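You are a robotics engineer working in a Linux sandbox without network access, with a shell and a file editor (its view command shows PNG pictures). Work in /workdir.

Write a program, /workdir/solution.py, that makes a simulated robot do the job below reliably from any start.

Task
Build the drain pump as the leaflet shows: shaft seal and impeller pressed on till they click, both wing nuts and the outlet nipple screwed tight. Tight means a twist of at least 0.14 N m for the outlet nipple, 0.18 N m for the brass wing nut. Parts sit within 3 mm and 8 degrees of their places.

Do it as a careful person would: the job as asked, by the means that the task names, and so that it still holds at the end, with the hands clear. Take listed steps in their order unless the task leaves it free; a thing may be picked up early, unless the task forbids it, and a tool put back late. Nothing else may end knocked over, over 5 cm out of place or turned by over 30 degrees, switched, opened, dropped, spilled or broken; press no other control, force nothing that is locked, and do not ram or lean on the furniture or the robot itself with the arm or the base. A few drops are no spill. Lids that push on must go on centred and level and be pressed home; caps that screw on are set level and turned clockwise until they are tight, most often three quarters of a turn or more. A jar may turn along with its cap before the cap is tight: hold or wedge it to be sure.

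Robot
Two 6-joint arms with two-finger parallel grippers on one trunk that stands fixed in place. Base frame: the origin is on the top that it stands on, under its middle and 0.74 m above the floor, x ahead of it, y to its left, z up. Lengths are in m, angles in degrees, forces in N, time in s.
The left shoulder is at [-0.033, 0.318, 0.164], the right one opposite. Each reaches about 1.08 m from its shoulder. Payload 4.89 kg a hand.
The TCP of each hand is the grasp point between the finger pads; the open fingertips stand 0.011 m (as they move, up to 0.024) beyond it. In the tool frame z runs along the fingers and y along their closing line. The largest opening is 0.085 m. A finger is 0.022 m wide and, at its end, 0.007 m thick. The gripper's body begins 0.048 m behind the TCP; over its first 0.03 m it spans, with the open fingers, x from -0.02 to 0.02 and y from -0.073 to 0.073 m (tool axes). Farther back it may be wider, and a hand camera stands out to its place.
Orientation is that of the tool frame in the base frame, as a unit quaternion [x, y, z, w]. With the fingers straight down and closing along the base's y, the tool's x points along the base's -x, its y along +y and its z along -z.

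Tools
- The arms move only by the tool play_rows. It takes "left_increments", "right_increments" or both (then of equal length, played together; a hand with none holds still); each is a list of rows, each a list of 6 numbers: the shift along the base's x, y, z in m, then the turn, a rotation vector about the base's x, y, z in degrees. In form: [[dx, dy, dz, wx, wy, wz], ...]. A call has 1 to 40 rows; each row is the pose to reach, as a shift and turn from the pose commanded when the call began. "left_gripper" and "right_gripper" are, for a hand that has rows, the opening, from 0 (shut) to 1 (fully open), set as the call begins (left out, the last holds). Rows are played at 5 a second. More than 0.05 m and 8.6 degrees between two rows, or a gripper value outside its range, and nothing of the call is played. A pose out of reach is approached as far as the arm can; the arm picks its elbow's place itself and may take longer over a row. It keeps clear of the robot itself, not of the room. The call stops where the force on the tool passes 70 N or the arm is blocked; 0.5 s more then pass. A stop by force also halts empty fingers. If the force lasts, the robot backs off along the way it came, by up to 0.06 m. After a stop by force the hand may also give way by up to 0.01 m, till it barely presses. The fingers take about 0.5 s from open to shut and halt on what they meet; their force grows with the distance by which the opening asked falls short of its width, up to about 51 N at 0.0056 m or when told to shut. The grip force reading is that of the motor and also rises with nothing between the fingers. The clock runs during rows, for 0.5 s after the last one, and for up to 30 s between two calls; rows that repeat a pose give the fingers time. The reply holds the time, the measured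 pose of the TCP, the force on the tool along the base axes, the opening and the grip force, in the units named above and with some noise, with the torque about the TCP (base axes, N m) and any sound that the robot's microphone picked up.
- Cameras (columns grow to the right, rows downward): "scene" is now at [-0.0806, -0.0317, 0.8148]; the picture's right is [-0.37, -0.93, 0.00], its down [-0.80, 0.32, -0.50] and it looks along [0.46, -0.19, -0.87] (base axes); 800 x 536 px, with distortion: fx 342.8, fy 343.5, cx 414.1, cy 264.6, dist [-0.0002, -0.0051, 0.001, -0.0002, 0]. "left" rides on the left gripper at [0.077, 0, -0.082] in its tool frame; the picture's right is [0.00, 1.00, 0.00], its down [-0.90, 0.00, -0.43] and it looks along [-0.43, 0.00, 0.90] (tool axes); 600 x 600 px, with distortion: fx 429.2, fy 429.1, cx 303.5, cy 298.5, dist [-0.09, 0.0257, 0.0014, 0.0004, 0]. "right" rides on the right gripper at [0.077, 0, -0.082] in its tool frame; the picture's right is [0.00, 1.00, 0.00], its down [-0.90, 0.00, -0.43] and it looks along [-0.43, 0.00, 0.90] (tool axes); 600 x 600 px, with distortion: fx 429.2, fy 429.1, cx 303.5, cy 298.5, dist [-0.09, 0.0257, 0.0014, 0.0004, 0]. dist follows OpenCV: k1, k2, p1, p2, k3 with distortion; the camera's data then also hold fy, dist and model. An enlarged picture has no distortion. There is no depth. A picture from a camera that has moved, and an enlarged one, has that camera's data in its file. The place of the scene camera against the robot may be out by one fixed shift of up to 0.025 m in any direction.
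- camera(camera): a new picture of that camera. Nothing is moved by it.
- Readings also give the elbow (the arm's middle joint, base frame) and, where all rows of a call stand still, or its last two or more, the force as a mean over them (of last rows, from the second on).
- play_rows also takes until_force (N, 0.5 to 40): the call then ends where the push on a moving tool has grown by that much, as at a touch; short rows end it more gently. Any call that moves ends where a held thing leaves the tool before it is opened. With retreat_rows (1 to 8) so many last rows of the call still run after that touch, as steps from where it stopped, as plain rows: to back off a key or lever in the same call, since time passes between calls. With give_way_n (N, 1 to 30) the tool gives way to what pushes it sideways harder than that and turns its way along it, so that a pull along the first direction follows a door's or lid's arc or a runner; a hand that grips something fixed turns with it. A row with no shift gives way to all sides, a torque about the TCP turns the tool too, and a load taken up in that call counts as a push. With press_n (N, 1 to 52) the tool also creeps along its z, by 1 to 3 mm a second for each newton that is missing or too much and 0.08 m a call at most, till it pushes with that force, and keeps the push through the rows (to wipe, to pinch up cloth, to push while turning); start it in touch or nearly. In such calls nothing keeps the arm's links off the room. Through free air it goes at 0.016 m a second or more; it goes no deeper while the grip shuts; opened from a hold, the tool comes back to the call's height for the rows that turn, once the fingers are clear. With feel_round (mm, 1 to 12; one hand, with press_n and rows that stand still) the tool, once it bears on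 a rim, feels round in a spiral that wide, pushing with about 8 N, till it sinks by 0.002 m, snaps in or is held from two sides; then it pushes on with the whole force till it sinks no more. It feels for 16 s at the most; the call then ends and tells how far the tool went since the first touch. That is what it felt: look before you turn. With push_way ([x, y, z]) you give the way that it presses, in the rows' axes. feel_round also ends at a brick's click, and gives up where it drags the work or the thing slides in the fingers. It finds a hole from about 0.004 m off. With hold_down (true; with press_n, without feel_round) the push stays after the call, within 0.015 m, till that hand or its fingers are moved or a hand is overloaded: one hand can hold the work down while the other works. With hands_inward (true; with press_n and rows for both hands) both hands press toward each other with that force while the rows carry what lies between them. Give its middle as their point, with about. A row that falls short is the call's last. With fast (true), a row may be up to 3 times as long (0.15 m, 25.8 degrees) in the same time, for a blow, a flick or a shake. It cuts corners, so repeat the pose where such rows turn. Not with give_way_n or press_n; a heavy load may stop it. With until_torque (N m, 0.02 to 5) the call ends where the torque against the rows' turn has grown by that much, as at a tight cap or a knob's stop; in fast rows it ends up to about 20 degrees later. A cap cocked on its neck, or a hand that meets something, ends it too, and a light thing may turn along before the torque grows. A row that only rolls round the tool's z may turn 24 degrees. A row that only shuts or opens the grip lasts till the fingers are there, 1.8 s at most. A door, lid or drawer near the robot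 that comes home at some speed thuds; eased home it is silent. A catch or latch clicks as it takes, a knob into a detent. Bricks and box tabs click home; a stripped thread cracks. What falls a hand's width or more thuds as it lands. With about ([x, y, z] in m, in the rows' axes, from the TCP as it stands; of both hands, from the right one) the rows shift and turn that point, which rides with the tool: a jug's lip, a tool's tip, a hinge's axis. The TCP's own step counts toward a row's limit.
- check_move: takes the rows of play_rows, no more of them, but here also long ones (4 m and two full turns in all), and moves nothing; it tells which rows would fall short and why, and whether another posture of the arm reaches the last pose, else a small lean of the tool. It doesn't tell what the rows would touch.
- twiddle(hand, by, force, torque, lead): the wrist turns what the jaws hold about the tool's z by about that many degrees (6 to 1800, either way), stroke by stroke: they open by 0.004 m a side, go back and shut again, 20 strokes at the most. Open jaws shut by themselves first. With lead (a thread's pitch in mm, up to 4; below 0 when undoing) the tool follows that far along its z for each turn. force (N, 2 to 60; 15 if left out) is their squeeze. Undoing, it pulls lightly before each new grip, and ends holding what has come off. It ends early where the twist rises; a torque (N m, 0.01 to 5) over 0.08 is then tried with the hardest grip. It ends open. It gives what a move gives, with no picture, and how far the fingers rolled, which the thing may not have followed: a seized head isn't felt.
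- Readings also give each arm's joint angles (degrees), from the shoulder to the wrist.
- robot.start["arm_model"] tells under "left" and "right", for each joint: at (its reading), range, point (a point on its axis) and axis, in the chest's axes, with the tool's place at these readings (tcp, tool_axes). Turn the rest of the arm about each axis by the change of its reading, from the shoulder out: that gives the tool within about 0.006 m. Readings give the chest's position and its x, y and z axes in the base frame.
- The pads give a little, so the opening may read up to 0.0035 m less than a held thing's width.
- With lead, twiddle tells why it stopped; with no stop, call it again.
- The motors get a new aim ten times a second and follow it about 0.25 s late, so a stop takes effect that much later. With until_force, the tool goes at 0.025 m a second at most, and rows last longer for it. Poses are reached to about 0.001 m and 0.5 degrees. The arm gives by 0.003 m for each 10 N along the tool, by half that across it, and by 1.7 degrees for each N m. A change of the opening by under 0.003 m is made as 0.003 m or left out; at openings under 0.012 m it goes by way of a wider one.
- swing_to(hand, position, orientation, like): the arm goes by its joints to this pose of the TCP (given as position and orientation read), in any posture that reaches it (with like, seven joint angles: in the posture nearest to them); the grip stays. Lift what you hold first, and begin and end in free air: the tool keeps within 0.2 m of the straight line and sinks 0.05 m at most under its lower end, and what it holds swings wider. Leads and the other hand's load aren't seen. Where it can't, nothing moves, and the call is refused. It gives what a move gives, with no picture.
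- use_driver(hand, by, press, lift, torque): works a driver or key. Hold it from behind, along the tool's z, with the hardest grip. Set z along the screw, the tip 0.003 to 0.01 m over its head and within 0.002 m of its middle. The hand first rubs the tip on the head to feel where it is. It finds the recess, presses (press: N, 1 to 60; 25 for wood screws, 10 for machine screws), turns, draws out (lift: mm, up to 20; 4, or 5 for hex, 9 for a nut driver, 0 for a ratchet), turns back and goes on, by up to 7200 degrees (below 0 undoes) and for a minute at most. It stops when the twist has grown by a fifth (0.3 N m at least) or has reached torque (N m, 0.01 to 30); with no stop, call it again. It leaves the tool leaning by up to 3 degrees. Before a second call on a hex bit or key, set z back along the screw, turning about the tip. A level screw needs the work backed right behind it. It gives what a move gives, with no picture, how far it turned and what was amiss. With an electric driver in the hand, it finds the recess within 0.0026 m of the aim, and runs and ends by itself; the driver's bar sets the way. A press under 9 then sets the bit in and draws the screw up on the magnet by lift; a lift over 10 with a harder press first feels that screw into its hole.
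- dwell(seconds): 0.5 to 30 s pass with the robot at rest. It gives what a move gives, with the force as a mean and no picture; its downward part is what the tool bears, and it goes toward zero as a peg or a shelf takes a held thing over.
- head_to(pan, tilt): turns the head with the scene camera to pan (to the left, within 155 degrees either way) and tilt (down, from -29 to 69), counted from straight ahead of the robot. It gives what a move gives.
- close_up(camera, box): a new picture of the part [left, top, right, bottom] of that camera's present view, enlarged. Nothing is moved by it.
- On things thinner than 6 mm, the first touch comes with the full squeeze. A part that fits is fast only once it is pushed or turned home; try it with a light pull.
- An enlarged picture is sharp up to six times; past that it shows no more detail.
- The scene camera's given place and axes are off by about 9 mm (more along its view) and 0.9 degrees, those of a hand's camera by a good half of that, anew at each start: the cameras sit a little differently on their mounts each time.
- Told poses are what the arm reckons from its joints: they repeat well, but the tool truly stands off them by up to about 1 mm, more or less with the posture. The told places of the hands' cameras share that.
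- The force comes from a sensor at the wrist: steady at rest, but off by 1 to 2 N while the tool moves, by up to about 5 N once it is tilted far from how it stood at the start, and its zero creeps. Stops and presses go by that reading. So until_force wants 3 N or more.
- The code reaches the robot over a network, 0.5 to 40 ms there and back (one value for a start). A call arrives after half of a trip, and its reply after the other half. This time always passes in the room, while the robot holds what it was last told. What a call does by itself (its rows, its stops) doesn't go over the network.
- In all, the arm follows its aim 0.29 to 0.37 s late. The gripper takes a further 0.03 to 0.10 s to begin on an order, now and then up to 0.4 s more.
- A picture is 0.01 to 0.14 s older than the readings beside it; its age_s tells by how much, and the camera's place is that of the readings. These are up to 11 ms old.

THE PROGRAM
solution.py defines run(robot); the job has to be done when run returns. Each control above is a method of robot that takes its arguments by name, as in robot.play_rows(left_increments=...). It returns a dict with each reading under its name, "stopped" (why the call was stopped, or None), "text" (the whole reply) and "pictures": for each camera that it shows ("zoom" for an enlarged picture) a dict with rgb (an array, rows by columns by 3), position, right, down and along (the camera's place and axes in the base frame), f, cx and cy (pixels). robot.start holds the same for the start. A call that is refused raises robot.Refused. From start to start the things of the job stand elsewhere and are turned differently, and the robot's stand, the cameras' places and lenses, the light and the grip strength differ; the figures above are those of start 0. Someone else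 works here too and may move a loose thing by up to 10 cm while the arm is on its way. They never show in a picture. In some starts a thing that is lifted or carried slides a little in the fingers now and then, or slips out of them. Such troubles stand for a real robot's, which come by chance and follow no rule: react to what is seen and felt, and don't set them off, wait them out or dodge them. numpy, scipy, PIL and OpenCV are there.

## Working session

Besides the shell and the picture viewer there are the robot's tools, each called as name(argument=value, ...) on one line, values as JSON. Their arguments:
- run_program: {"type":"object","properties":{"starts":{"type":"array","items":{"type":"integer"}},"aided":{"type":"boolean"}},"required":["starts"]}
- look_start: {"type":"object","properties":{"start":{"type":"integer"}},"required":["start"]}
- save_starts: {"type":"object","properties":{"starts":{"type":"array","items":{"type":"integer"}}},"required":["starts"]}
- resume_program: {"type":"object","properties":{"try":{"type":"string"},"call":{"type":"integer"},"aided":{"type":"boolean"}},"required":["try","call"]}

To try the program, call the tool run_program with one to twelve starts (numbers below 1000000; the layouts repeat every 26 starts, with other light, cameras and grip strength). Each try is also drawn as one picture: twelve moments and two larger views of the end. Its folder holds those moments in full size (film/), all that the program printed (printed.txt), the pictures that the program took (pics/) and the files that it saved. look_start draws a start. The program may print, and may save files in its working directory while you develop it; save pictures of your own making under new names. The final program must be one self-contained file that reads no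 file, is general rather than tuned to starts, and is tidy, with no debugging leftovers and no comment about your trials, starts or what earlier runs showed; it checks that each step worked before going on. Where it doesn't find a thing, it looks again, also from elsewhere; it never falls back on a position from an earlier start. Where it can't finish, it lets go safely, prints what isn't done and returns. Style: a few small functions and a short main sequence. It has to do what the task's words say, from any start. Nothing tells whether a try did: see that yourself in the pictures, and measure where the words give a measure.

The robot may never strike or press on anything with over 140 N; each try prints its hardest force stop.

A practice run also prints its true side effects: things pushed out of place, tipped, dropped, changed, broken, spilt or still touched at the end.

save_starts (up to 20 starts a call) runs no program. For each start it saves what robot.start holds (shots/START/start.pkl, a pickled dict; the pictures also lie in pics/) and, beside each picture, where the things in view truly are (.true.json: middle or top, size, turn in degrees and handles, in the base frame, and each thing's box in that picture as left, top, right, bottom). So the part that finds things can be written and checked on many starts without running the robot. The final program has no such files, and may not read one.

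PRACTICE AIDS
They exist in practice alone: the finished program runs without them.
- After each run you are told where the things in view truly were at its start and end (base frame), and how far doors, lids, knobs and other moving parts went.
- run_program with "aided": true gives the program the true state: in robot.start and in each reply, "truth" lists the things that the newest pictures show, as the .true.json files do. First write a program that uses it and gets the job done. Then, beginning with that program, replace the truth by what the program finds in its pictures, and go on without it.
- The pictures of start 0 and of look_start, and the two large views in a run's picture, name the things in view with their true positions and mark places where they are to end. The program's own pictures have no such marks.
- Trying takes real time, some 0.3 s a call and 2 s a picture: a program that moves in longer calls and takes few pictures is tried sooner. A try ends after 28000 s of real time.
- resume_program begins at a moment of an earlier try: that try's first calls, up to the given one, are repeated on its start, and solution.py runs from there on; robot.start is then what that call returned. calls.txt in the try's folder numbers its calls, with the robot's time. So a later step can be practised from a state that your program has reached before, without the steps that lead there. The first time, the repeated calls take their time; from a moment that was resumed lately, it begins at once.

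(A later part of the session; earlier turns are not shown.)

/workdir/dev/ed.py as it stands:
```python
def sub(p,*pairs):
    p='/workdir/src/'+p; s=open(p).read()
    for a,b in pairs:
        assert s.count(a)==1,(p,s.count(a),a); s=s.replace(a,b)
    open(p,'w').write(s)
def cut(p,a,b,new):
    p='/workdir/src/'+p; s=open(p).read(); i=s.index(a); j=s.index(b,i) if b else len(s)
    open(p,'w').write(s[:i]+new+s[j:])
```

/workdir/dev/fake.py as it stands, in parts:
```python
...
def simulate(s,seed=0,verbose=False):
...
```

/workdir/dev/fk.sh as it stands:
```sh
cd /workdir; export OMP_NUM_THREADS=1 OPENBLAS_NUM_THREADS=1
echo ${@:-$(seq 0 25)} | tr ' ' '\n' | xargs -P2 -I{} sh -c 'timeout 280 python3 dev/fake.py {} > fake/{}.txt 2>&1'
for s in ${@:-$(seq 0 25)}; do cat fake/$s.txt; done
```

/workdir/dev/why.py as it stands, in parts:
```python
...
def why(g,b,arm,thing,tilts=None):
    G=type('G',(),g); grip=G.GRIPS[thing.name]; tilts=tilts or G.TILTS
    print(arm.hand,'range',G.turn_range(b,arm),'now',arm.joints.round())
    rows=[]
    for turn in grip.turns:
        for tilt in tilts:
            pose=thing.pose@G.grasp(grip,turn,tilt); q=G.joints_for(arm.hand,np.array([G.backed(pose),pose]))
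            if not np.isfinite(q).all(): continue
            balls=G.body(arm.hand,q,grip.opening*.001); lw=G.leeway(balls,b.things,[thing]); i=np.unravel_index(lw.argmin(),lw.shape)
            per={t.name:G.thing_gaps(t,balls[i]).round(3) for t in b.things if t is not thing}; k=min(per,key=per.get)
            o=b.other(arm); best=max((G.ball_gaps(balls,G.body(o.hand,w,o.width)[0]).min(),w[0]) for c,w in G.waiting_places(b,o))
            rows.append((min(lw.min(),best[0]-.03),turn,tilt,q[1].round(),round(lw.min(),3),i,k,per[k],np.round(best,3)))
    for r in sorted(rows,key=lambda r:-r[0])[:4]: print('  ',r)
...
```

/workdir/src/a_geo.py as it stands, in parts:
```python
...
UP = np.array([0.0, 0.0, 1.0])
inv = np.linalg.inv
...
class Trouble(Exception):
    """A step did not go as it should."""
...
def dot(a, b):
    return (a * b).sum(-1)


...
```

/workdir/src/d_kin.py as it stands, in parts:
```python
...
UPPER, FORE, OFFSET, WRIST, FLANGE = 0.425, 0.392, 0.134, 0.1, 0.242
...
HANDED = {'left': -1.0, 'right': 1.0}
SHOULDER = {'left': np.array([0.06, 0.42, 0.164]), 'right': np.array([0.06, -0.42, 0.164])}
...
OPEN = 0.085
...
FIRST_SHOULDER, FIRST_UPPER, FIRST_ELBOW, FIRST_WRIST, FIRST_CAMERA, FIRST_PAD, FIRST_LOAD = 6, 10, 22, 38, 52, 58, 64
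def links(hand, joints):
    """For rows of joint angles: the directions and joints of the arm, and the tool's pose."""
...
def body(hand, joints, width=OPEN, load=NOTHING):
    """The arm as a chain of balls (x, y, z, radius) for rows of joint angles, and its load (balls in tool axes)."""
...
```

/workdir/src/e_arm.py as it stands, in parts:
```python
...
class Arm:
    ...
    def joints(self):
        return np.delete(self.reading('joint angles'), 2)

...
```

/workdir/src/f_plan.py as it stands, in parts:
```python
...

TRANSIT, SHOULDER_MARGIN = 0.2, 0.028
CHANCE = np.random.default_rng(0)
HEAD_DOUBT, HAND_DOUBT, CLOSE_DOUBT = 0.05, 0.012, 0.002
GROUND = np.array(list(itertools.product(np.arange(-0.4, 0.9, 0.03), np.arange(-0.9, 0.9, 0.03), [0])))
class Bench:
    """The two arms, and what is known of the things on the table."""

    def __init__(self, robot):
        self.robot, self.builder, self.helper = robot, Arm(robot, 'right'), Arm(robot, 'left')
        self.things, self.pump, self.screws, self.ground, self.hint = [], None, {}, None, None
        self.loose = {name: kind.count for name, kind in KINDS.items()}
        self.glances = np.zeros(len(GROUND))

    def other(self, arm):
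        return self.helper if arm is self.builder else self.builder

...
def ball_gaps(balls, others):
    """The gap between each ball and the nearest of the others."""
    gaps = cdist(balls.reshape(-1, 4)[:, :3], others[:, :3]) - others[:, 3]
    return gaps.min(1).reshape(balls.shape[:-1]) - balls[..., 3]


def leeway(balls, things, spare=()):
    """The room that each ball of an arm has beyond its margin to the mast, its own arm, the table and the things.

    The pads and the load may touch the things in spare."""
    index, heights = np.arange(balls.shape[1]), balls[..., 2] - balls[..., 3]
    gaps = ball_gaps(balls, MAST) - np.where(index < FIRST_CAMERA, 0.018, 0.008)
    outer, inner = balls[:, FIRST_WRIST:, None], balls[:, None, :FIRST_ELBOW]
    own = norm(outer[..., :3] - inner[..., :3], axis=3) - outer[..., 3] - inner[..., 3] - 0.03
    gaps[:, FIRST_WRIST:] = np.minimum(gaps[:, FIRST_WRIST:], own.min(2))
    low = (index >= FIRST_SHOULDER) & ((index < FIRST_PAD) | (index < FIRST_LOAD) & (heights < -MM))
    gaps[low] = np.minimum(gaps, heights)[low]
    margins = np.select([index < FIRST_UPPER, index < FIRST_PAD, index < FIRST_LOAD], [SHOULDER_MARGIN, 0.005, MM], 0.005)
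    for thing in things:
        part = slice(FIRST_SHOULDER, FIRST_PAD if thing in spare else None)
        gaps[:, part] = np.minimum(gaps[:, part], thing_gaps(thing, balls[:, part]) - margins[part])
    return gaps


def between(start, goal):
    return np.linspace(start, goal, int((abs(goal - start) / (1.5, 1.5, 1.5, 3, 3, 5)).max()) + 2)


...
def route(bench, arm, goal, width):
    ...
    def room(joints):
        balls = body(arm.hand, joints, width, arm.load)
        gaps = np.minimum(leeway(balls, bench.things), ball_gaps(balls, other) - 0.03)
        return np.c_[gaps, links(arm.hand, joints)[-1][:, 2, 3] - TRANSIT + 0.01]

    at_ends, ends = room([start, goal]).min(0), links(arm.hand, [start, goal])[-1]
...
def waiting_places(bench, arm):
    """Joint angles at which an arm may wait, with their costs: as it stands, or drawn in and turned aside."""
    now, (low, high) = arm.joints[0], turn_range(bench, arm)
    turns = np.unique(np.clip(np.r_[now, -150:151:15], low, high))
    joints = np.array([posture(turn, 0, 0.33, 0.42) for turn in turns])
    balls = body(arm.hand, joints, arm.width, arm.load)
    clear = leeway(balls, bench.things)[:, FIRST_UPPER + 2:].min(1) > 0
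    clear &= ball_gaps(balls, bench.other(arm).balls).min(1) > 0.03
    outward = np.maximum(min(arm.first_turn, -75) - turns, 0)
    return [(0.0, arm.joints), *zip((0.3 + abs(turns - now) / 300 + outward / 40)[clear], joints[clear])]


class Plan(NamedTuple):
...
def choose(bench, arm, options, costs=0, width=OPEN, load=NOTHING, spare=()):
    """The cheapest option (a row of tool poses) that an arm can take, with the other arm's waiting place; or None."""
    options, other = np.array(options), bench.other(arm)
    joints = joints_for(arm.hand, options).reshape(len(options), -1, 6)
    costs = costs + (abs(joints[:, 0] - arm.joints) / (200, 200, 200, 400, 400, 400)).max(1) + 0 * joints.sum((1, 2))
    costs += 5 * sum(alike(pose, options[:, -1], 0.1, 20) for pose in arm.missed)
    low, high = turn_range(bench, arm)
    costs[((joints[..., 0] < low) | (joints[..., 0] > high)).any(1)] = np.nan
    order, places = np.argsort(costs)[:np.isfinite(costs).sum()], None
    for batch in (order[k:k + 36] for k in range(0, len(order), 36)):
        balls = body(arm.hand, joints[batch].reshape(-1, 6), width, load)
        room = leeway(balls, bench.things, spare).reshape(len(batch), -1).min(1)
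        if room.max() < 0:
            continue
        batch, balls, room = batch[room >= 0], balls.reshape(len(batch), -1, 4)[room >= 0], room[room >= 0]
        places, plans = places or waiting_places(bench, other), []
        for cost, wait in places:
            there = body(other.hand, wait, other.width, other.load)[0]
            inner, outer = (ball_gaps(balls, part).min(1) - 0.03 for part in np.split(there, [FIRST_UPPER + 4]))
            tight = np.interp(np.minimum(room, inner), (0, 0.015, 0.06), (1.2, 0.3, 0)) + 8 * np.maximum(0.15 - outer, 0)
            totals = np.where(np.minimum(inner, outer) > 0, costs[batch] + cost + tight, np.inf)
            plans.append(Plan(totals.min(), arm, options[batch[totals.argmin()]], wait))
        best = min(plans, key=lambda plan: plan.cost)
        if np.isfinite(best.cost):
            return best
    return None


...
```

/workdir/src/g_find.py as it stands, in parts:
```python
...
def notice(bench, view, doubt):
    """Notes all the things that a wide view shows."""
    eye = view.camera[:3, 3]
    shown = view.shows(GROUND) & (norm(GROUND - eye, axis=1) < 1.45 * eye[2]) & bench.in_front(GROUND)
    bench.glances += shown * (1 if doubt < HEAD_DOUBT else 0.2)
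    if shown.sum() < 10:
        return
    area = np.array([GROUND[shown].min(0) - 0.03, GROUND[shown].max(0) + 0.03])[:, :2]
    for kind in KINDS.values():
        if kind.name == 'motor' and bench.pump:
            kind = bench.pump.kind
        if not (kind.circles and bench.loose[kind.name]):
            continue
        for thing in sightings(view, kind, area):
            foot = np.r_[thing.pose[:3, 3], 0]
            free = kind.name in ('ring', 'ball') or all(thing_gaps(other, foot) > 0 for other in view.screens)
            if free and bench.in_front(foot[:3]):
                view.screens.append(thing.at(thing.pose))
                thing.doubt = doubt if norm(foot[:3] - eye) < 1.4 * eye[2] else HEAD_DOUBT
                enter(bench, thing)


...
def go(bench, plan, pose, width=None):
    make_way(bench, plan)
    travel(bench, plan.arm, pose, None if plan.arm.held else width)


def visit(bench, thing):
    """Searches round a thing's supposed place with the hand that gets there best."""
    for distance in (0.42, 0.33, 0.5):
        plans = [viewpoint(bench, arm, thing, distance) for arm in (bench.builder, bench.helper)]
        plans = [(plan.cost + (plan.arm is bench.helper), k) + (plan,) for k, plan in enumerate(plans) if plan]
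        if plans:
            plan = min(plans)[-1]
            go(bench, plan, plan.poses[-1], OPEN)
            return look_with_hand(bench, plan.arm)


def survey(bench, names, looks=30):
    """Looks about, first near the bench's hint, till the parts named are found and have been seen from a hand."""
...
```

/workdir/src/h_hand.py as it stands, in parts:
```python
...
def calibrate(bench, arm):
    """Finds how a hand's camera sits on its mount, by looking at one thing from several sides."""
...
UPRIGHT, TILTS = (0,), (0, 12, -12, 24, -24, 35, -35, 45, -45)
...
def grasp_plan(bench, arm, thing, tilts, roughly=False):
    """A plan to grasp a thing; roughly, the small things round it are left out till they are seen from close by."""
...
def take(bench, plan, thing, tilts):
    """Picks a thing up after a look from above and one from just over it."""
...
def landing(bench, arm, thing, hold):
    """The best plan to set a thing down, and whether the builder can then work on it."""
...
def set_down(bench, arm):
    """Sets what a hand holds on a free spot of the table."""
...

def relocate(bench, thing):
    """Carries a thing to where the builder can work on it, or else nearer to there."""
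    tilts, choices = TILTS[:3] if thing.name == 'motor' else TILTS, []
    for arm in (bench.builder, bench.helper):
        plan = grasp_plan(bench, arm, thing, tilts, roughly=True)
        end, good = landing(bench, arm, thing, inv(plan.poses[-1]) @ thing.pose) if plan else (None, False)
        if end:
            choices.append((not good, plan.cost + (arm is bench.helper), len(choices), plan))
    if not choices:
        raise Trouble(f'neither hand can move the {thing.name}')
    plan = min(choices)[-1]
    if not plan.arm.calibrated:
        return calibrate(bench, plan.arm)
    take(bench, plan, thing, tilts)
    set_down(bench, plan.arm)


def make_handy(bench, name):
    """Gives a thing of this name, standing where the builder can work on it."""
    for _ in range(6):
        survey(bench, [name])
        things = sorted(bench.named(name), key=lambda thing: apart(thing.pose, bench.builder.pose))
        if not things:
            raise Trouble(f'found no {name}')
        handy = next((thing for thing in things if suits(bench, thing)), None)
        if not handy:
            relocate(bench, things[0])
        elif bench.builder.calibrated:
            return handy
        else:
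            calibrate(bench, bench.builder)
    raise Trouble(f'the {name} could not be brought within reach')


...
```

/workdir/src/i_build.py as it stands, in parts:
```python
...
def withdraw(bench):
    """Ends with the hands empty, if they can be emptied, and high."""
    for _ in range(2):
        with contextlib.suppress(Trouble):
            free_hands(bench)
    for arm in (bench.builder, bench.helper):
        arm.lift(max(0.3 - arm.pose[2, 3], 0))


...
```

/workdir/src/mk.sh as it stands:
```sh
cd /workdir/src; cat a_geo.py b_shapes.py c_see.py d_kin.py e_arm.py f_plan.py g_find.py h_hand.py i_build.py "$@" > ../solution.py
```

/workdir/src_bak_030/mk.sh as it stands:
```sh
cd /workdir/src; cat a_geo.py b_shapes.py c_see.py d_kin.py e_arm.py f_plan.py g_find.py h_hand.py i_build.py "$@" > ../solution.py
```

```bash
cd /workdir && cat > /tmp/w3.py <<'EOF'
import sys; sys.path.insert(0,'/workdir/dev')
import fake,data
from fake import *
np.set_printoptions(precision=3,suppress=True,linewidth=170)
_lib=fake.lib
def lib(*a):
    g=_lib(*a); G=type('G',(),g); r=g['route']; n=[0]
    def route(b,arm,goal,width):
        try: p=r(b,arm,goal,width); print('ok',arm.hand,arm.joints.round(),goal.round(),len(p), 'min j2',p[:,1].min().round()); return p
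        except G.Trouble:
            o=b.other(arm); print('FAIL',arm.hand,arm.joints.round(),goal.round(),'other',o.joints.round(),[(t.name,t.doubt) for t in b.things if t.name in('motor','leaflet')])
            q=G.between(arm.joints,goal); B=G.body(arm.hand,q,width); lw=G.leeway(B,b.things); og=G.ball_gaps(B,o.balls)-.03
            print('  lee',lw.min(1)[::4],lw.argmin(1)[::4]); print('  oth',og.min(1)[::4],og.argmin(1)[::4]); n[0]+=1
            if n[0]>1: sys.exit()
            raise
    g['route']=route; return g
fake.lib=lib
simulate(int(sys.argv[1]))
EOF
(python3 /tmp/w3.py 3 | cut -c1-300 | head -30 & python3 /tmp/w3.py 20 | cut -c1-300 | head -16 > /tmp/o10; wait; echo; cat /tmp/o10)
```

```text
ok left [43. 10. 73. 83. 90. 42.] [  47.   49.   41.   84.   61. -104.] 31 min j2 10.0
ok left [  47.   49.   41.   84.   61. -104.] [ 47.  49.  36.  87.  60. -87.] 5 min j2 49.0
ok left [ 47.  49.  36.  87.  60. -87.] [58.  4. 92. 96. 90. 43.] 39 min j2 4.0
ok right [-95. -15.  97.  81.  90. -95.] [-93.  -4. 111.  78.  99. 164.] 53 min j2 -15.0
ok left [58.  4. 92. 96. 90. 43.] [54. 16. 77. 94. 90. 39.] 11 min j2 4.0
ok left [54. 16. 77. 94. 90. 39.] [64.  1. 95. 96. 90. 79.] 13 min j2 1.0
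ok left [64.  1. 95. 96. 90. 79.] [51. 25. 65. 90. 90. 21.] 22 min j2 1.0
ok left [51. 25. 65. 90. 90. 21.] [ 67.   7.  98. 120.  84. -22.] 24 min j2 7.0
ok left [ 67.   7.  98. 120.  84. -22.] [  46.   51.   25.   90.   94. -165.] 50 min j2 7.0
ok left [  46.   51.   25.   90.   94. -165.] [ 99. -20. 112.  92.  90.  24.] 101 min j2 -29.0
ok left [ 99. -20. 112.  92.  90.  24.] [ 49.  46.  57. 130.  77. -23.] 85 min j2 -37.0
ok left [ 49.  46.  57. 130.  77. -23.] [92. 27. 62. 89. 90. 17.] 58 min j2 6.0
ok left [92. 27. 62. 89. 90. 17.] [ 57.  65.  21. 116.  89.  -2.] 72 min j2 6.0
ok left [ 57.  65.  21. 116.  89.  -2.] [ 46.  60.  29. 116.  76. -26.] 9 min j2 60.0
ok left [ 46.  60.  29. 116.  76. -26.] [ 46.  53.  44. 126.  83. -12.] 11 min j2 53.0
ok left [ 46.  53.  44. 126.  83. -12.] [  78.    0.   96.   96.   90. -102.] 36 min j2 0.0
ok left [  78.    0.   96.   96.   90. -102.] [ 27.  63.  22.  99.  64. -60.] 58 min j2 -7.0
ok right [-93.  -4. 111.  78.  99. 164.] [-93. -35. 133. 105.  61. -77.] 50 min j2 -35.0
ok left [ 27.  63.  22.  99.  64. -60.] [  23.  -12.  107.   95.   90. -127.] 58 min j2 -12.0
ok left [  23.  -12.  107.   95.   90. -127.] [36. 61. 13. 89. 88. -8.] 64 min j2 -12.0
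ok left [36. 61. 13. 89. 88. -8.] [ 46.  60.  31. 121.  91.   1.] 20 min j2 60.0
ok left [ 46.  60.  31. 121.  91.   1.] [ 48.  59.  26. 114.  84. -11.] 4 min j2 59.0
ok left [ 48.  59.  26. 114.  84. -11.] [  47.   49.   41.   84.   61. -104.] 20 min j2 49.0
ok left [  47.   49.   41.   84.   61. -104.] [ 47.  49.  36.  86.  60. -88.] 5 min j2 49.0
ok left [ 47.  49.  36.  86.  60. -88.] [ 74. -48. 123.  75.  90. 119.] 87 min j2 -48.0
ok left [ 74. -48. 123.  75.  90. 119.] [ 33.  54.  41. 122.  77. -24.] 72 min j2 -48.0
ok right [-93. -35. 133. 105.  61. -77.] [-95. -24.  98.  74.  90.   0.] 25 min j2 -35.0
ok left [ 33.  54.  41. 122.  77. -24.] [58.  4. 92. 96. 90. 43.] 50 min j2 4.0
ok left [58.  4. 92. 96. 90. 43.] [ 75. -24.  98.  74.  90.   0.] 20 min j2 -24.0
ok right [-95. -24.  98.  74.  90.  -0.] [-96. -36. 134.  85.  99. 145.] 31 min j2 -36.0

ok left [41.  8. 75. 83. 90. 41.] [ 45.  13.  83. 103.  77. -59.] 21 min j2 8.0
ok right [-74. -10.  93.  83.  90. -74.] [ 59. -35. 118.  83.  90.  29.] 110 min j2 -37.0
FAIL right [ 59. -35. 118.  83.  90.  29.] [-20.   8.  87.  95.  90.  40.] other [ 45.  13.  83. 103.  77. -59.] [('leaflet', 0.012), ('motor', 0.012)]
  lee [0.093 0.104 0.104 0.104 0.104 0.104 0.104 0.104 0.104 0.104 0.095 0.088 0.082 0.078] [55  6  6  6  6  6  6  6  6  6  9  9  9  9]
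  oth [ 0.144  0.101  0.059  0.021 -0.01  -0.049 -0.078 -0.05  -0.04   0.006  0.046  0.099  0.159  0.154] [48 48 48 48 51 51 51 51 53 53 53 53 53 15]
ok right [ 59. -35. 118.  83.  90.  29.] [-25.   4.  92.  96.  90.   5.] 71 min j2 -63.0
L20 t=21 pics=16 cpu=12 motor [0.322, -0.326] r=0.28 turns {'left': [41, 45], 'right': [-74, 59]} {}
    TROUBLE find_parts: the right arm has no free way; CRASH rkdir/dev/fake.py", line 110, in simulate
    try: g['run'](robot)
         ~~~~~~~~^^^^^^^
  File "i_build", line 385, in run
  File "/workdir/dev/fake.py", line 107, in attempt
    return att(bench,wrapped,*d)
  File "i_build", line 355, in attempt
  File "/workdir/dev/fake.py", line 103, in wrapped
    try: step(bench,*d)
```

```bash
cd /workdir && cat >> /tmp/w3.py <<'EOF'
EOF
sed -i "s/    g\['route'\]=route; return g/    v=g['visit']\n    def visit(b,t): print('visit',t.name,t.pose[:2,3],[(x.name,x.doubt) for x in b.things if x.name in('motor','leaflet')],len(b.things)); v(b,t)\n    g['visit']=visit; g['route']=route; return g/" /tmp/w3.py; python3 /tmp/w3.py 3 | cut -c1-220 | grep -v "^ok" | head -70; grep -h "seen motor\|STEP [123] " runs/030_start29/log.txt | head
```

```text
visit ball [ 0.2  -0.45] [('leaflet', 0.012)] 9
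visit motor [ 0.258 -0.523] [('leaflet', 0.012), ('motor', 0.05)] 10
visit ball [ 0.32 -0.12] [('leaflet', 0.012)] 9
visit ball [ 0.08 -0.51] [('leaflet', 0.012)] 10
visit ball [ 0.41 -0.18] [('leaflet', 0.012)] 10
visit ball [ 0.26 -0.06] [('leaflet', 0.012)] 10
visit ball [ 0.47 -0.24] [('leaflet', 0.012)] 10
visit ball [ 0.14 -0.36] [('leaflet', 0.012)] 10
visit ball [ 0.56 -0.27] [('leaflet', 0.012)] 10
visit ball [-0.1  0. ] [('leaflet', 0.012)] 10
visit ball [ 0.56 -0.6 ] [('leaflet', 0.012)] 10
visit ball [-0.07 -0.36] [('leaflet', 0.012)] 10
visit ball [ 0.59 -0.69] [('leaflet', 0.012)] 10
visit ball [ 0.65 -0.63] [('leaflet', 0.012)] 10
visit ball [ 0.71 -0.57] [('leaflet', 0.012)] 10
visit ball [-0.07 -0.09] [('leaflet', 0.012)] 10
visit ball [ 0.77 -0.45] [('leaflet', 0.012)] 10
visit ball [ 0.59 -0.78] [('leaflet', 0.012)] 10
visit ball [0.29 0.09] [('leaflet', 0.012)] 10
visit ball [ 0.68 -0.72] [('leaflet', 0.012)] 10
visit ball [ 0.83 -0.36] [('leaflet', 0.012)] 10
visit ball [ 0.8  -0.54] [('leaflet', 0.012)] 10
visit ball [ 0.74 -0.66] [('leaflet', 0.012)] 10
visit ball [ 0.2  -0.45] [('leaflet', 0.012)] 10
visit motor [ 0.263 -0.519] [('leaflet', 0.012), ('motor', 0.05)] 11
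visit ball [0.05 0.3 ] [('leaflet', 0.012)] 10
visit ball [ 0.86 -0.45] [('leaflet', 0.012)] 10
visit ball [ 0.32 -0.12] [('leaflet', 0.012)] 10
visit ball [ 0.08 -0.51] [('leaflet', 0.012)] 10
visit ball [ 0.41 -0.18] [('leaflet', 0.012)] 10
visit ball [ 0.26 -0.06] [('leaflet', 0.012)] 10
visit ball [ 0.47 -0.24] [('leaflet', 0.012)] 10
visit ball [-0.37 -0.18] [('leaflet', 0.012)] 10
FAIL left [45. 40. 41. 81. 75. 90.] [123.  42.  39.  80.  90. 108.] other [-96. -24.  98.  74.  90.  -0.] [('leaflet', 0.012)]
  lee [ 0.104  0.104  0.104  0.081  0.059  0.043  0.036  0.039  0.053  0.016 -0.029 -0.066 -0.034  0.013] [ 6  6  6 25 25 25 25 25 25 30 31 31 31 31]
  oth [ 0.095  0.026 -0.044 -0.107 -0.129 -0.143 -0.124 -0.139 -0.087 -0.018  0.052  0.12   0.188  0.256] [41 41 41 41 41 41 39 38 38 38 38 38 38 38]
visit ball [-0.37 -0.18] [('leaflet', 0.012)] 10
FAIL left [45. 40. 41. 81. 75. 90.] [123.  32.  55.  87.  90.  78.] other [-96. -24.  98.  74.  90.  -0.] [('leaflet', 0.012)]
  lee [ 0.104  0.104  0.104  0.086  0.069  0.06   0.06   0.07   0.062  0.02  -0.026 -0.063 -0.037  0.008] [ 6  6  6 25 25 25 25 25 31 32 32 32 32 32]
  oth [ 0.095  0.025 -0.044 -0.105 -0.118 -0.129 -0.109 -0.111 -0.075 -0.013  0.052  0.117  0.182  0.245] [41 41 41 44 44 41 39 38 38 38 38 38 38 38]
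STEP 1 find the parts call 3 t=5 cpu=1
STEP 2 stand the motor ready call 15 t=34 cpu=21
```

```bash
cd /workdir && ls shots/3/ shots/3/pics 2>/dev/null; ls runs/030_start29 | head -30; grep -n "" runs/030_start29/log.txt | head -40 | cut -c1-200
```

```text
shots/3/:
pics
start.pkl

shots/3/pics:
000_left.json
000_left.png
000_left.true.json
000_right.json
000_right.png
000_right.true.json
000_scene.json
000_scene.png
000_scene.true.json
calls.txt
film
film.png
log.txt
pics
printed.txt
solution.py
state00.pkl
state01.pkl
state02.pkl
1:STEP 0 raise the hands call 0 t=0 cpu=1
2:  r:wake    #1 t=2 (470.3 -509.0 389.7 | 179.9 lean 0.1) w=85.1 g=0 F=[ 0.4  0.2 -0.3] T=[-0.01  0.06 -0.01]  
3:  l:wake    #2 t=4 (470.9 -56.2 390.0 | 180.0 lean 0.0) w=85.1 g=0 F=[-0.4 -0.3 -0.4] T=[ 0.03 -0.04 -0.02]  
4:  r:attempt #3 t=5 (470.3 -509.0 389.6 | 179.9 lean 0.1) w=85.1 g=0 F=[ 0.4  0.2 -0.3] T=[-0.02  0.07  0.  ]  
5:STEP 1 find the parts call 3 t=5 cpu=1
6:   inv leaflet (418.0 -95.1 0.0 | -42.9 lean 0.0) doubt 0.012 score 0.63
7:   inv board (191.1 -209.1 0.0 | -58.2 lean 0.0) doubt 0.012 score 0.87
8:   inv housing (660.6 -410.1 0.0 | -148.4 lean 0.0) doubt 0.012 score 0.83
9:   inv impeller (247.3 -267.8 0.0 | 22.3 lean 0.0) doubt 0.012 score 0.73
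10:   inv ring (151.8 -148.2 19.0 | 0.0 lean 0.0) doubt 0.012 score 0.73
11:   inv nipple (522.9 -521.7 0.0 | -0.0 lean 0.0) doubt 0.012 score 0.62
12:   inv ball (95.3 -106.7 0.0 | -0.0 lean 0.0) doubt 0.012 score 0.92
13:   inv nut (367.8 -336.0 0.0 | 167.0 lean 0.0) doubt 0.012 score 0.66
14:   inv seal (284.4 -368.8 0.0 | -0.0 lean 0.0) doubt 0.012 score 0.75
15:   inv nut (366.5 -481.2 0.0 | 141.3 lean 0.0) doubt 0.012 score 0.74
16:   inv motor (247.8 -519.4 0.0 | -168.5 lean 0.0) doubt 0.012 score 0.76
17:  r:attempt #15 t=34 (470.3 -509.1 389.6 | 179.9 lean 0.1) w=85.1 g=0 F=[ 0.4  0.  -0.3] T=[0.01 0.07 0.  ]  
18:STEP 2 stand the motor ready call 15 t=34 cpu=21
19:TROUBLE neither hand can move the motor ['stand_motor', 'make_handy', 'relocate']
20:  r:recover #16 t=35 (470.3 -509.1 389.6 | 179.9 lean 0.1) w=85.1 g=0 F=[ 0.2  0.1 -0.2] T=[0.   0.04 0.  ]  
21:  l:recover #17 t=36 (299.7 -273.3 305.3 | 15.2 lean 0.3) w=85.1 g=0 F=[ 0.   0.2 -0.6] T=[-0.03  0.02 -0.01]  
22:TROUBLE neither hand can move the motor ['stand_motor', 'make_handy', 'relocate']
23:  r:recover #18 t=38 (470.3 -509.1 389.6 | 179.9 lean 0.1) w=85.1 g=0 F=[ 0.3  0.  -0.2] T=[0.01 0.06 0.  ]  
24:  l:recover #19 t=39 (299.7 -273.3 305.3 | 15.2 lean 0.3) w=85.1 g=0 F=[ 0.1  0.1 -0.4] T=[-0.02  0.03 -0.01]  
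25:TROUBLE neither hand can move the motor ['stand_motor', 'make_handy', 'relocate']
26:  r:recover #20 t=40 (470.3 -509.1 389.6 | 179.9 lean 0.1) w=85.1 g=0 F=[ 0.2  0.2 -0.3] T=[-0.02  0.05  0.  ]  
27:  l:recover #21 t=41 (299.7 -273.3 305.3 | 15.2 lean 0.3) w=85.1 g=0 F=[ 0.   0.6 -0.6] T=[-0.1   0.01 -0.02]  
28:TROUBLE neither hand can move the motor ['stand_motor', 'make_handy', 'relocate']
29:  r:recover #22 t=43 (470.3 -509.1 389.6 | 179.9 lean 0.1) w=85.1 g=0 F=[ 0.1  0.1 -0.5] T=[0.   0.03 0.  ]  
30:  l:recover #23 t=44 (299.7 -273.3 305.3 | 15.2 lean 0.3) w=85.1 g=0 F=[ 0.1  0.3 -0.4] T=[-0.06  0.02 -0.01]  
31:TROUBLE neither hand can move the motor ['stand_motor', 'make_handy', 'relocate']
32:Gave up: neither hand can move the motor. Not done: stand the motor ready; put the seal on; press the seal home; put the impeller on; press the impeller home; lay the ring round the boss; put the h
33:  r:recover #24 t=45 (470.3 -509.1 389.6 | 179.9 lean 0.1) w=85.1 g=0 F=[ 0.2  0.1 -0.5] T=[0.   0.04 0.  ]  
34:  l:recover #25 t=46 (299.7 -273.3 305.3 | 15.2 lean 0.3) w=85.1 g=0 F=[ 0.1  0.2 -0.6] T=[-0.04  0.03 -0.01]  
```

```bash
cd /workdir && cat > /tmp/e3.py <<'EOF'
import sys; sys.path.insert(0,'/workdir/dev')
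from ed import *
sub('f_plan.py',
("TRANSIT, SHOULDER_MARGIN = 0.2, 0.028\n","TRANSIT, SHOULDER_MARGIN, ROOMY, TIGHT = 0.2, 0.028, 0.03, 0.015\n"),
('''    """The two arms, and what is known of the things on the table."""''','''    """The two arms, the margin that they keep to the robot's own parts, and what is known of the things on the table."""'''),
("        self.glances = np.zeros(len(GROUND))\n","        self.glances, self.margin = np.zeros(len(GROUND)), ROOMY\n"),
("def leeway(balls, things, spare=()):","def leeway(bench, balls, spare=()):"),
("np.where(index < FIRST_CAMERA, 0.018, 0.008)","np.where(index < FIRST_CAMERA, bench.margin - 0.012, 0.008)"),
("- inner[..., 3] - 0.03","- inner[..., 3] - bench.margin"),
("    for thing in things:\n        part","    for thing in bench.things:\n        part"),
("""        gaps = np.minimum(leeway(balls, bench.things), ball_gaps(balls, other) - 0.03)
        return np.c_[gaps, links(arm.hand, joints)[-1][:, 2, 3] - TRANSIT + 0.01]
""","""        gaps = np.minimum(leeway(bench, balls), ball_gaps(balls, other) - ROOMY)
        side, _, link, _, wrist, tool = links(arm.hand, joints)
        ahead = HANDED[arm.hand] * dot(wrist + WRIST * link - SHOULDER[arm.hand], np.cross(side, UP))
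        return np.c_[gaps, tool[:, 2, 3] - TRANSIT + 0.01, ahead - 0.125]
"""),
("clear = leeway(balls, bench.things)[","clear = leeway(bench, balls)["),
("bench.other(arm).balls).min(1) > 0.03","bench.other(arm).balls).min(1) > ROOMY"),
("room = leeway(balls, bench.things, spare)","room = leeway(bench, balls, spare)"),
("ball_gaps(balls, part).min(1) - 0.03 for","ball_gaps(balls, part).min(1) - bench.margin for"),
("""            plans.append(Plan(totals.min(), arm, options[batch[totals.argmin()]], wait))
""","""            index = batch[totals.argmin()]
            in_the_way = ball_gaps(body(arm.hand, np.linspace(arm.joints, joints[index, 0], 10)), there).min() < TIGHT
            plans.append(Plan(totals.min() + 0.8 * in_the_way, arm, options[index], wait))
"""))
sub('g_find.py',
("else HEAD_DOUBT\n","else max(doubt, HEAD_DOUBT / 2)\n"),
("""            go(bench, plan, plan.poses[-1], OPEN)
            return look_with_hand""","""            with contextlib.suppress(Trouble):
                go(bench, plan, plan.poses[-1], OPEN)
            return look_with_hand"""))
cut('h_hand.py','def relocate(','def make_handy','''def mover(bench, thing, tilts):
    """A plan to grasp a thing for the hand that can then set it down best; or None."""
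    choices = []
    for arm in (bench.builder, bench.helper):
        plan = grasp_plan(bench, arm, thing, tilts, roughly=True)
        end, good = landing(bench, arm, thing, inv(plan.poses[-1]) @ thing.pose) if plan else (None, False)
        if end:
            choices.append((not good, plan.cost + (arm is bench.helper), len(choices), plan))
    return min(choices)[-1] if choices else None


def relocate(bench, thing):
    """Carries a thing to where the builder can work on it, or else nearer to there."""
    tilts = TILTS[:3] if thing.name == 'motor' else TILTS
    for bench.margin in (ROOMY, TIGHT):
        plan = mover(bench, thing, tilts)
        if plan and plan.arm.calibrated:
            take(bench, plan, thing, tilts)
            return set_down(bench, plan.arm)
        if plan:
            bench.margin = ROOMY
            return calibrate(bench, plan.arm)
    raise Trouble(f'neither hand can move the {thing.name}')


''')
sub('h_hand.py',("""    for _ in range(6):
        survey(bench, [name])
""","""    for _ in range(6):
        bench.margin = ROOMY
        survey(bench, [name])
"""))
EOF
python3 /tmp/e3.py; sed -i 's/G.leeway(balls,b.things,\[thing\])/G.leeway(b,balls,[thing])/' dev/why.py; cat > dev/fks.sh <<'EOF'
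cd /workdir; sh dev/fk.sh "$@" > fake/all.txt 2>&1
python3 - <<'P'
import re
t=open('/workdir/fake/all.txt').read()
for b in re.split(r'(?m)^(?=L\d+ )',t)[1:]:
    h=b.split('\n')[0]; print(' '.join(h.split()[:4]),h[h.rfind('} {')+2:],'|',' '.join('%s:%s%s'%(n,a[0],x) for n,a,x in re.findall(r'take (\w+) by (\w+) tilt (\d+)',b)),'|',*sorted(set(re.findall(r'(?:TROUBLE|Gave|CRASH)[^;\n]{0,70}',b))), b[-300:] if 'CRASH' in b else '')
P
EOF
sh dev/fks.sh
```

```text
L0 t=572 pics=99 cpu=10 {} | seal:r12 impeller:r35 | 
L1 t=553 pics=100 cpu=9 {} | impeller:r24 nipple:r12 | 
L2 t=720 pics=121 cpu=23 {} | seal:r24 impeller:r12 nut:r12 ball:r35 nipple:r35 | 
L3 t=620 pics=103 cpu=14 {} | motor:r0 seal:r12 impeller:r12 | 
L4 t=643 pics=112 cpu=13 {'right-arm': (0.015, "start_thread('nut',)", 332)} | impeller:r12 ring:r12 housing:r12 nut:r24 nipple:r12 | 
L5 t=610 pics=104 cpu=12 {} | motor:r0 seal:r12 impeller:r24 ring:r12 | 
L6 t=521 pics=95 cpu=8 {} | impeller:r12 | 
L7 t=492 pics=91 cpu=7 {} |  | 
L8 t=795 pics=132 cpu=21 {} | motor:l0 seal:r35 | 
L9 t=546 pics=97 cpu=9 {} | impeller:r12 ball:r12 | 
L10 t=689 pics=119 cpu=13 {'right-arm': (0.01, 'lay_housing', 236)} | ring:r24 housing:l12 nut:r35 nut:r45 ball:r12 nipple:r12 | 
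L11 t=708 pics=117 cpu=15 {} | motor:l0 seal:r35 impeller:r12 ring:l0 nut:r35 ball:r35 | 
L12 t=591 pics=103 cpu=10 {} | motor:l0 ball:r24 | 
L13 t=619 pics=110 cpu=12 {} | nut:l0 ball:l0 nipple:r35 | 
L14 t=566 pics=100 cpu=9 {} | impeller:r12 ball:r24 | 
L15 t=608 pics=103 cpu=10 {} | seal:r35 nut:r12 nipple:r24 | 
L16 t=611 pics=106 cpu=13 {} | seal:r12 impeller:l12 nut:r12 | 
L17 t=603 pics=101 cpu=11 {} | motor:l0 impeller:r24 | 
L18 t=587 pics=98 cpu=13 {} | motor:r12 impeller:r12 | 
L19 t=659 pics=108 cpu=15 {} | motor:l0 impeller:r24 nut:r12 ball:r24 | 
L20 t=552 pics=99 cpu=9 {} | impeller:r12 nut:r24 | 
L21 t=638 pics=107 cpu=15 {} | motor:l0 seal:r12 impeller:r24 | 
L22 t=565 pics=98 cpu=10 {} | seal:r12 impeller:r24 | 
L23 t=561 pics=99 cpu=10 {} | seal:r12 impeller:r35 | 
L24 t=537 pics=97 cpu=9 {} | seal:r24 nut:r12 | 
L25 t=626 pics=109 cpu=13 {} | motor:l12 seal:r12 impeller:r35 ball:r12 | 
```

```bash
cd /workdir && sh src/mk.sh x_dbg.py y.py && python3 -c "import ast;ast.parse(open('solution.py').read())"
```

```text
(no output)
```

run_program(starts=[28,30,38,29])

```text
start 28: the program ran to its end; ended at 1048 s after 670 calls; force stops 0; side effects: none; picture: runs/034_start28/film.png
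truly, at the start (base frame, m): drain pump motor middle [0.311, -0.342, 0.056], turned -43.0 degrees; sealing ring middle [0.185, -0.013, 0.022], turned -44.0 degrees; pump housing middle [0.516, -0.481, 0.029], turned -7.0 degrees; check ball middle [0.069, -0.277, 0.008], turned 179.0 degrees; shaft seal middle [0.016, -0.224, 0.006], turned -21.0 degrees; impeller middle [0.186, -0.253, 0.007], turned 117.0 degrees; brass wing nut middle [0.569, -0.633, 0.009], turned 1.0 degrees; brass wing nut middle [0.324, -0.48, 0.009], turned 155.0 degrees; outlet nipple middle [0.143, -0.333, 0.02], turned -69.0 degrees; leaflet middle [0.504, -0.166, 0.133], turned -47.0 degrees; small parts board middle [0.207, -0.034, 0.01], turned -44.0 degrees
truly, at the end (base frame, m): drain pump motor middle [0.308, -0.346, 0.056], turned -44.0 degrees; sealing ring middle [0.309, -0.346, 0.068], turned -141.0 degrees; pump housing middle [0.294, -0.362, 0.1], turned -44.0 degrees; check ball middle [0.271, -0.386, 0.103], turned -101.0 degrees; impeller middle [0.308, -0.346, 0.091], turned -174.0 degrees; brass wing nut middle [0.271, -0.31, 0.112], turned 144.0 degrees; brass wing nut middle [0.346, -0.382, 0.112], turned 104.0 degrees; outlet nipple middle [0.27, -0.387, 0.123], turned -146.0 degrees; leaflet middle [0.504, -0.166, 0.133], turned -47.0 degrees
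END t=1048 pics=165 cpu=79 ['8:the housing slipped from the fingers']

start 30: the program ran to its end; ended at 904 s after 584 calls; force stops 0; side effects: none; picture: runs/034_start30/film.png
truly, at the start (base frame, m): drain pump motor middle [0.216, 0.003, 0.056], turned 109.0 degrees; sealing ring middle [-0.047, -0.217, 0.022], turned 86.0 degrees; pump housing middle [0.008, 0.147, 0.029], turned -113.0 degrees; check ball middle [0.139, -0.119, 0.008], turned -85.0 degrees; shaft seal middle [0.132, 0.116, 0.006], turned 4.0 degrees; impeller middle [0.078, -0.182, 0.007], turned 168.0 degrees; brass wing nut middle [0.031, 0.283, 0.009], turned -79.0 degrees; brass wing nut middle [0.194, 0.14, 0.009], turned 52.0 degrees; outlet nipple middle [0.126, 0.213, 0.02], turned 129.0 degrees
truly, at the end (base frame, m): drain pump motor middle [0.218, 0.003, 0.056], turned 108.0 degrees; sealing ring middle [0.219, 0.003, 0.068], turned -2.0 degrees; pump housing middle [0.239, 0.01, 0.1], turned 108.0 degrees; impeller middle [0.218, 0.003, 0.091], turned 48.0 degrees; brass wing nut middle [0.203, 0.053, 0.112], turned 11.0 degrees; brass wing nut middle [0.234, -0.046, 0.112], turned -162.0 degrees; outlet nipple middle [0.272, 0.021, 0.123], turned -48.0 degrees; leaflet middle [-0.181, 0.113, 0.133], turned 90.0 degrees
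END t=904 pics=144 cpu=57

start 38: the program ran to its end; ended at 1039 s after 613 calls; force stops 0; side effects: none; picture: runs/034_start38/film.png
truly, at the start (base frame, m): drain pump motor middle [0.245, -0.417, 0.056], turned 75.0 degrees; sealing ring middle [0.159, -0.19, 0.022], turned -63.0 degrees; pump housing middle [0.437, -0.546, 0.029], turned -112.0 degrees; check ball middle [0.105, 0.004, 0.008], turned 14.0 degrees; shaft seal middle [0.269, -0.147, 0.006], turned -173.0 degrees; impeller middle [0.461, -0.347, 0.007], turned 175.0 degrees; brass wing nut middle [0.719, -0.579, 0.009], turned 34.0 degrees; brass wing nut middle [0.567, -0.487, 0.009], turned -138.0 degrees; outlet nipple middle [0.547, -0.414, 0.02], turned 12.0 degrees; leaflet middle [0.5, -0.123, 0.133], turned -48.0 degrees; small parts board middle [0.173, -0.216, 0.01], turned -63.0 degrees
truly, at the end (base frame, m): drain pump motor middle [0.228, 0.121, 0.056], turned -105.0 degrees; pump housing middle [0.208, 0.126, 0.1], turned -106.0 degrees; check ball middle [0.174, 0.135, 0.103], turned -71.0 degrees; shaft seal middle [0.228, 0.121, 0.077], turned -167.0 degrees; impeller middle [0.228, 0.121, 0.091], turned -75.0 degrees; brass wing nut middle [0.214, 0.07, 0.112], turned -172.0 degrees; brass wing nut middle [0.242, 0.171, 0.112], turned -144.0 degrees; outlet nipple middle [0.174, 0.135, 0.123], turned -143.0 degrees
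END t=1039 pics=149 cpu=63

start 29: the program ran to its end; ended at 917 s after 583 calls; force stops 0; side effects: none; picture: runs/034_start29/film.png
truly, at the start (base frame, m): drain pump motor middle [0.257, -0.524, 0.056], turned -168.0 degrees; sealing ring middle [0.16, -0.153, 0.022], turned -57.0 degrees; pump housing middle [0.647, -0.383, 0.029], turned -148.0 degrees; check ball middle [0.101, -0.111, 0.008], turned -120.0 degrees; shaft seal middle [0.293, -0.372, 0.006], turned -63.0 degrees; impeller middle [0.255, -0.271, 0.007], turned 143.0 degrees; brass wing nut middle [0.365, -0.333, 0.009], turned 168.0 degrees; brass wing nut middle [0.373, -0.474, 0.009], turned -39.0 degrees; outlet nipple middle [0.53, -0.514, 0.02], turned -137.0 degrees; leaflet middle [0.408, -0.092, 0.133], turned -42.0 degrees; small parts board middle [0.176, -0.179, 0.01], turned -57.0 degrees
truly, at the end (base frame, m): drain pump motor middle [0.166, 0.177, 0.056], turned -174.0 degrees; pump housing middle [0.164, 0.198, 0.1], turned -174.0 degrees; impeller middle [0.166, 0.177, 0.091], turned -54.0 degrees; brass wing nut middle [0.218, 0.183, 0.112], turned 40.0 degrees; brass wing nut middle [0.115, 0.171, 0.112], turned -128.0 degrees; outlet nipple middle [0.16, 0.232, 0.123], turned -14.0 degrees; folded green shorts middle [-0.277, 0.287, 0.008], turned -46.0 degrees
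END t=917 pics=144 cpu=61 ['2:the right arm was held up on its way']
```

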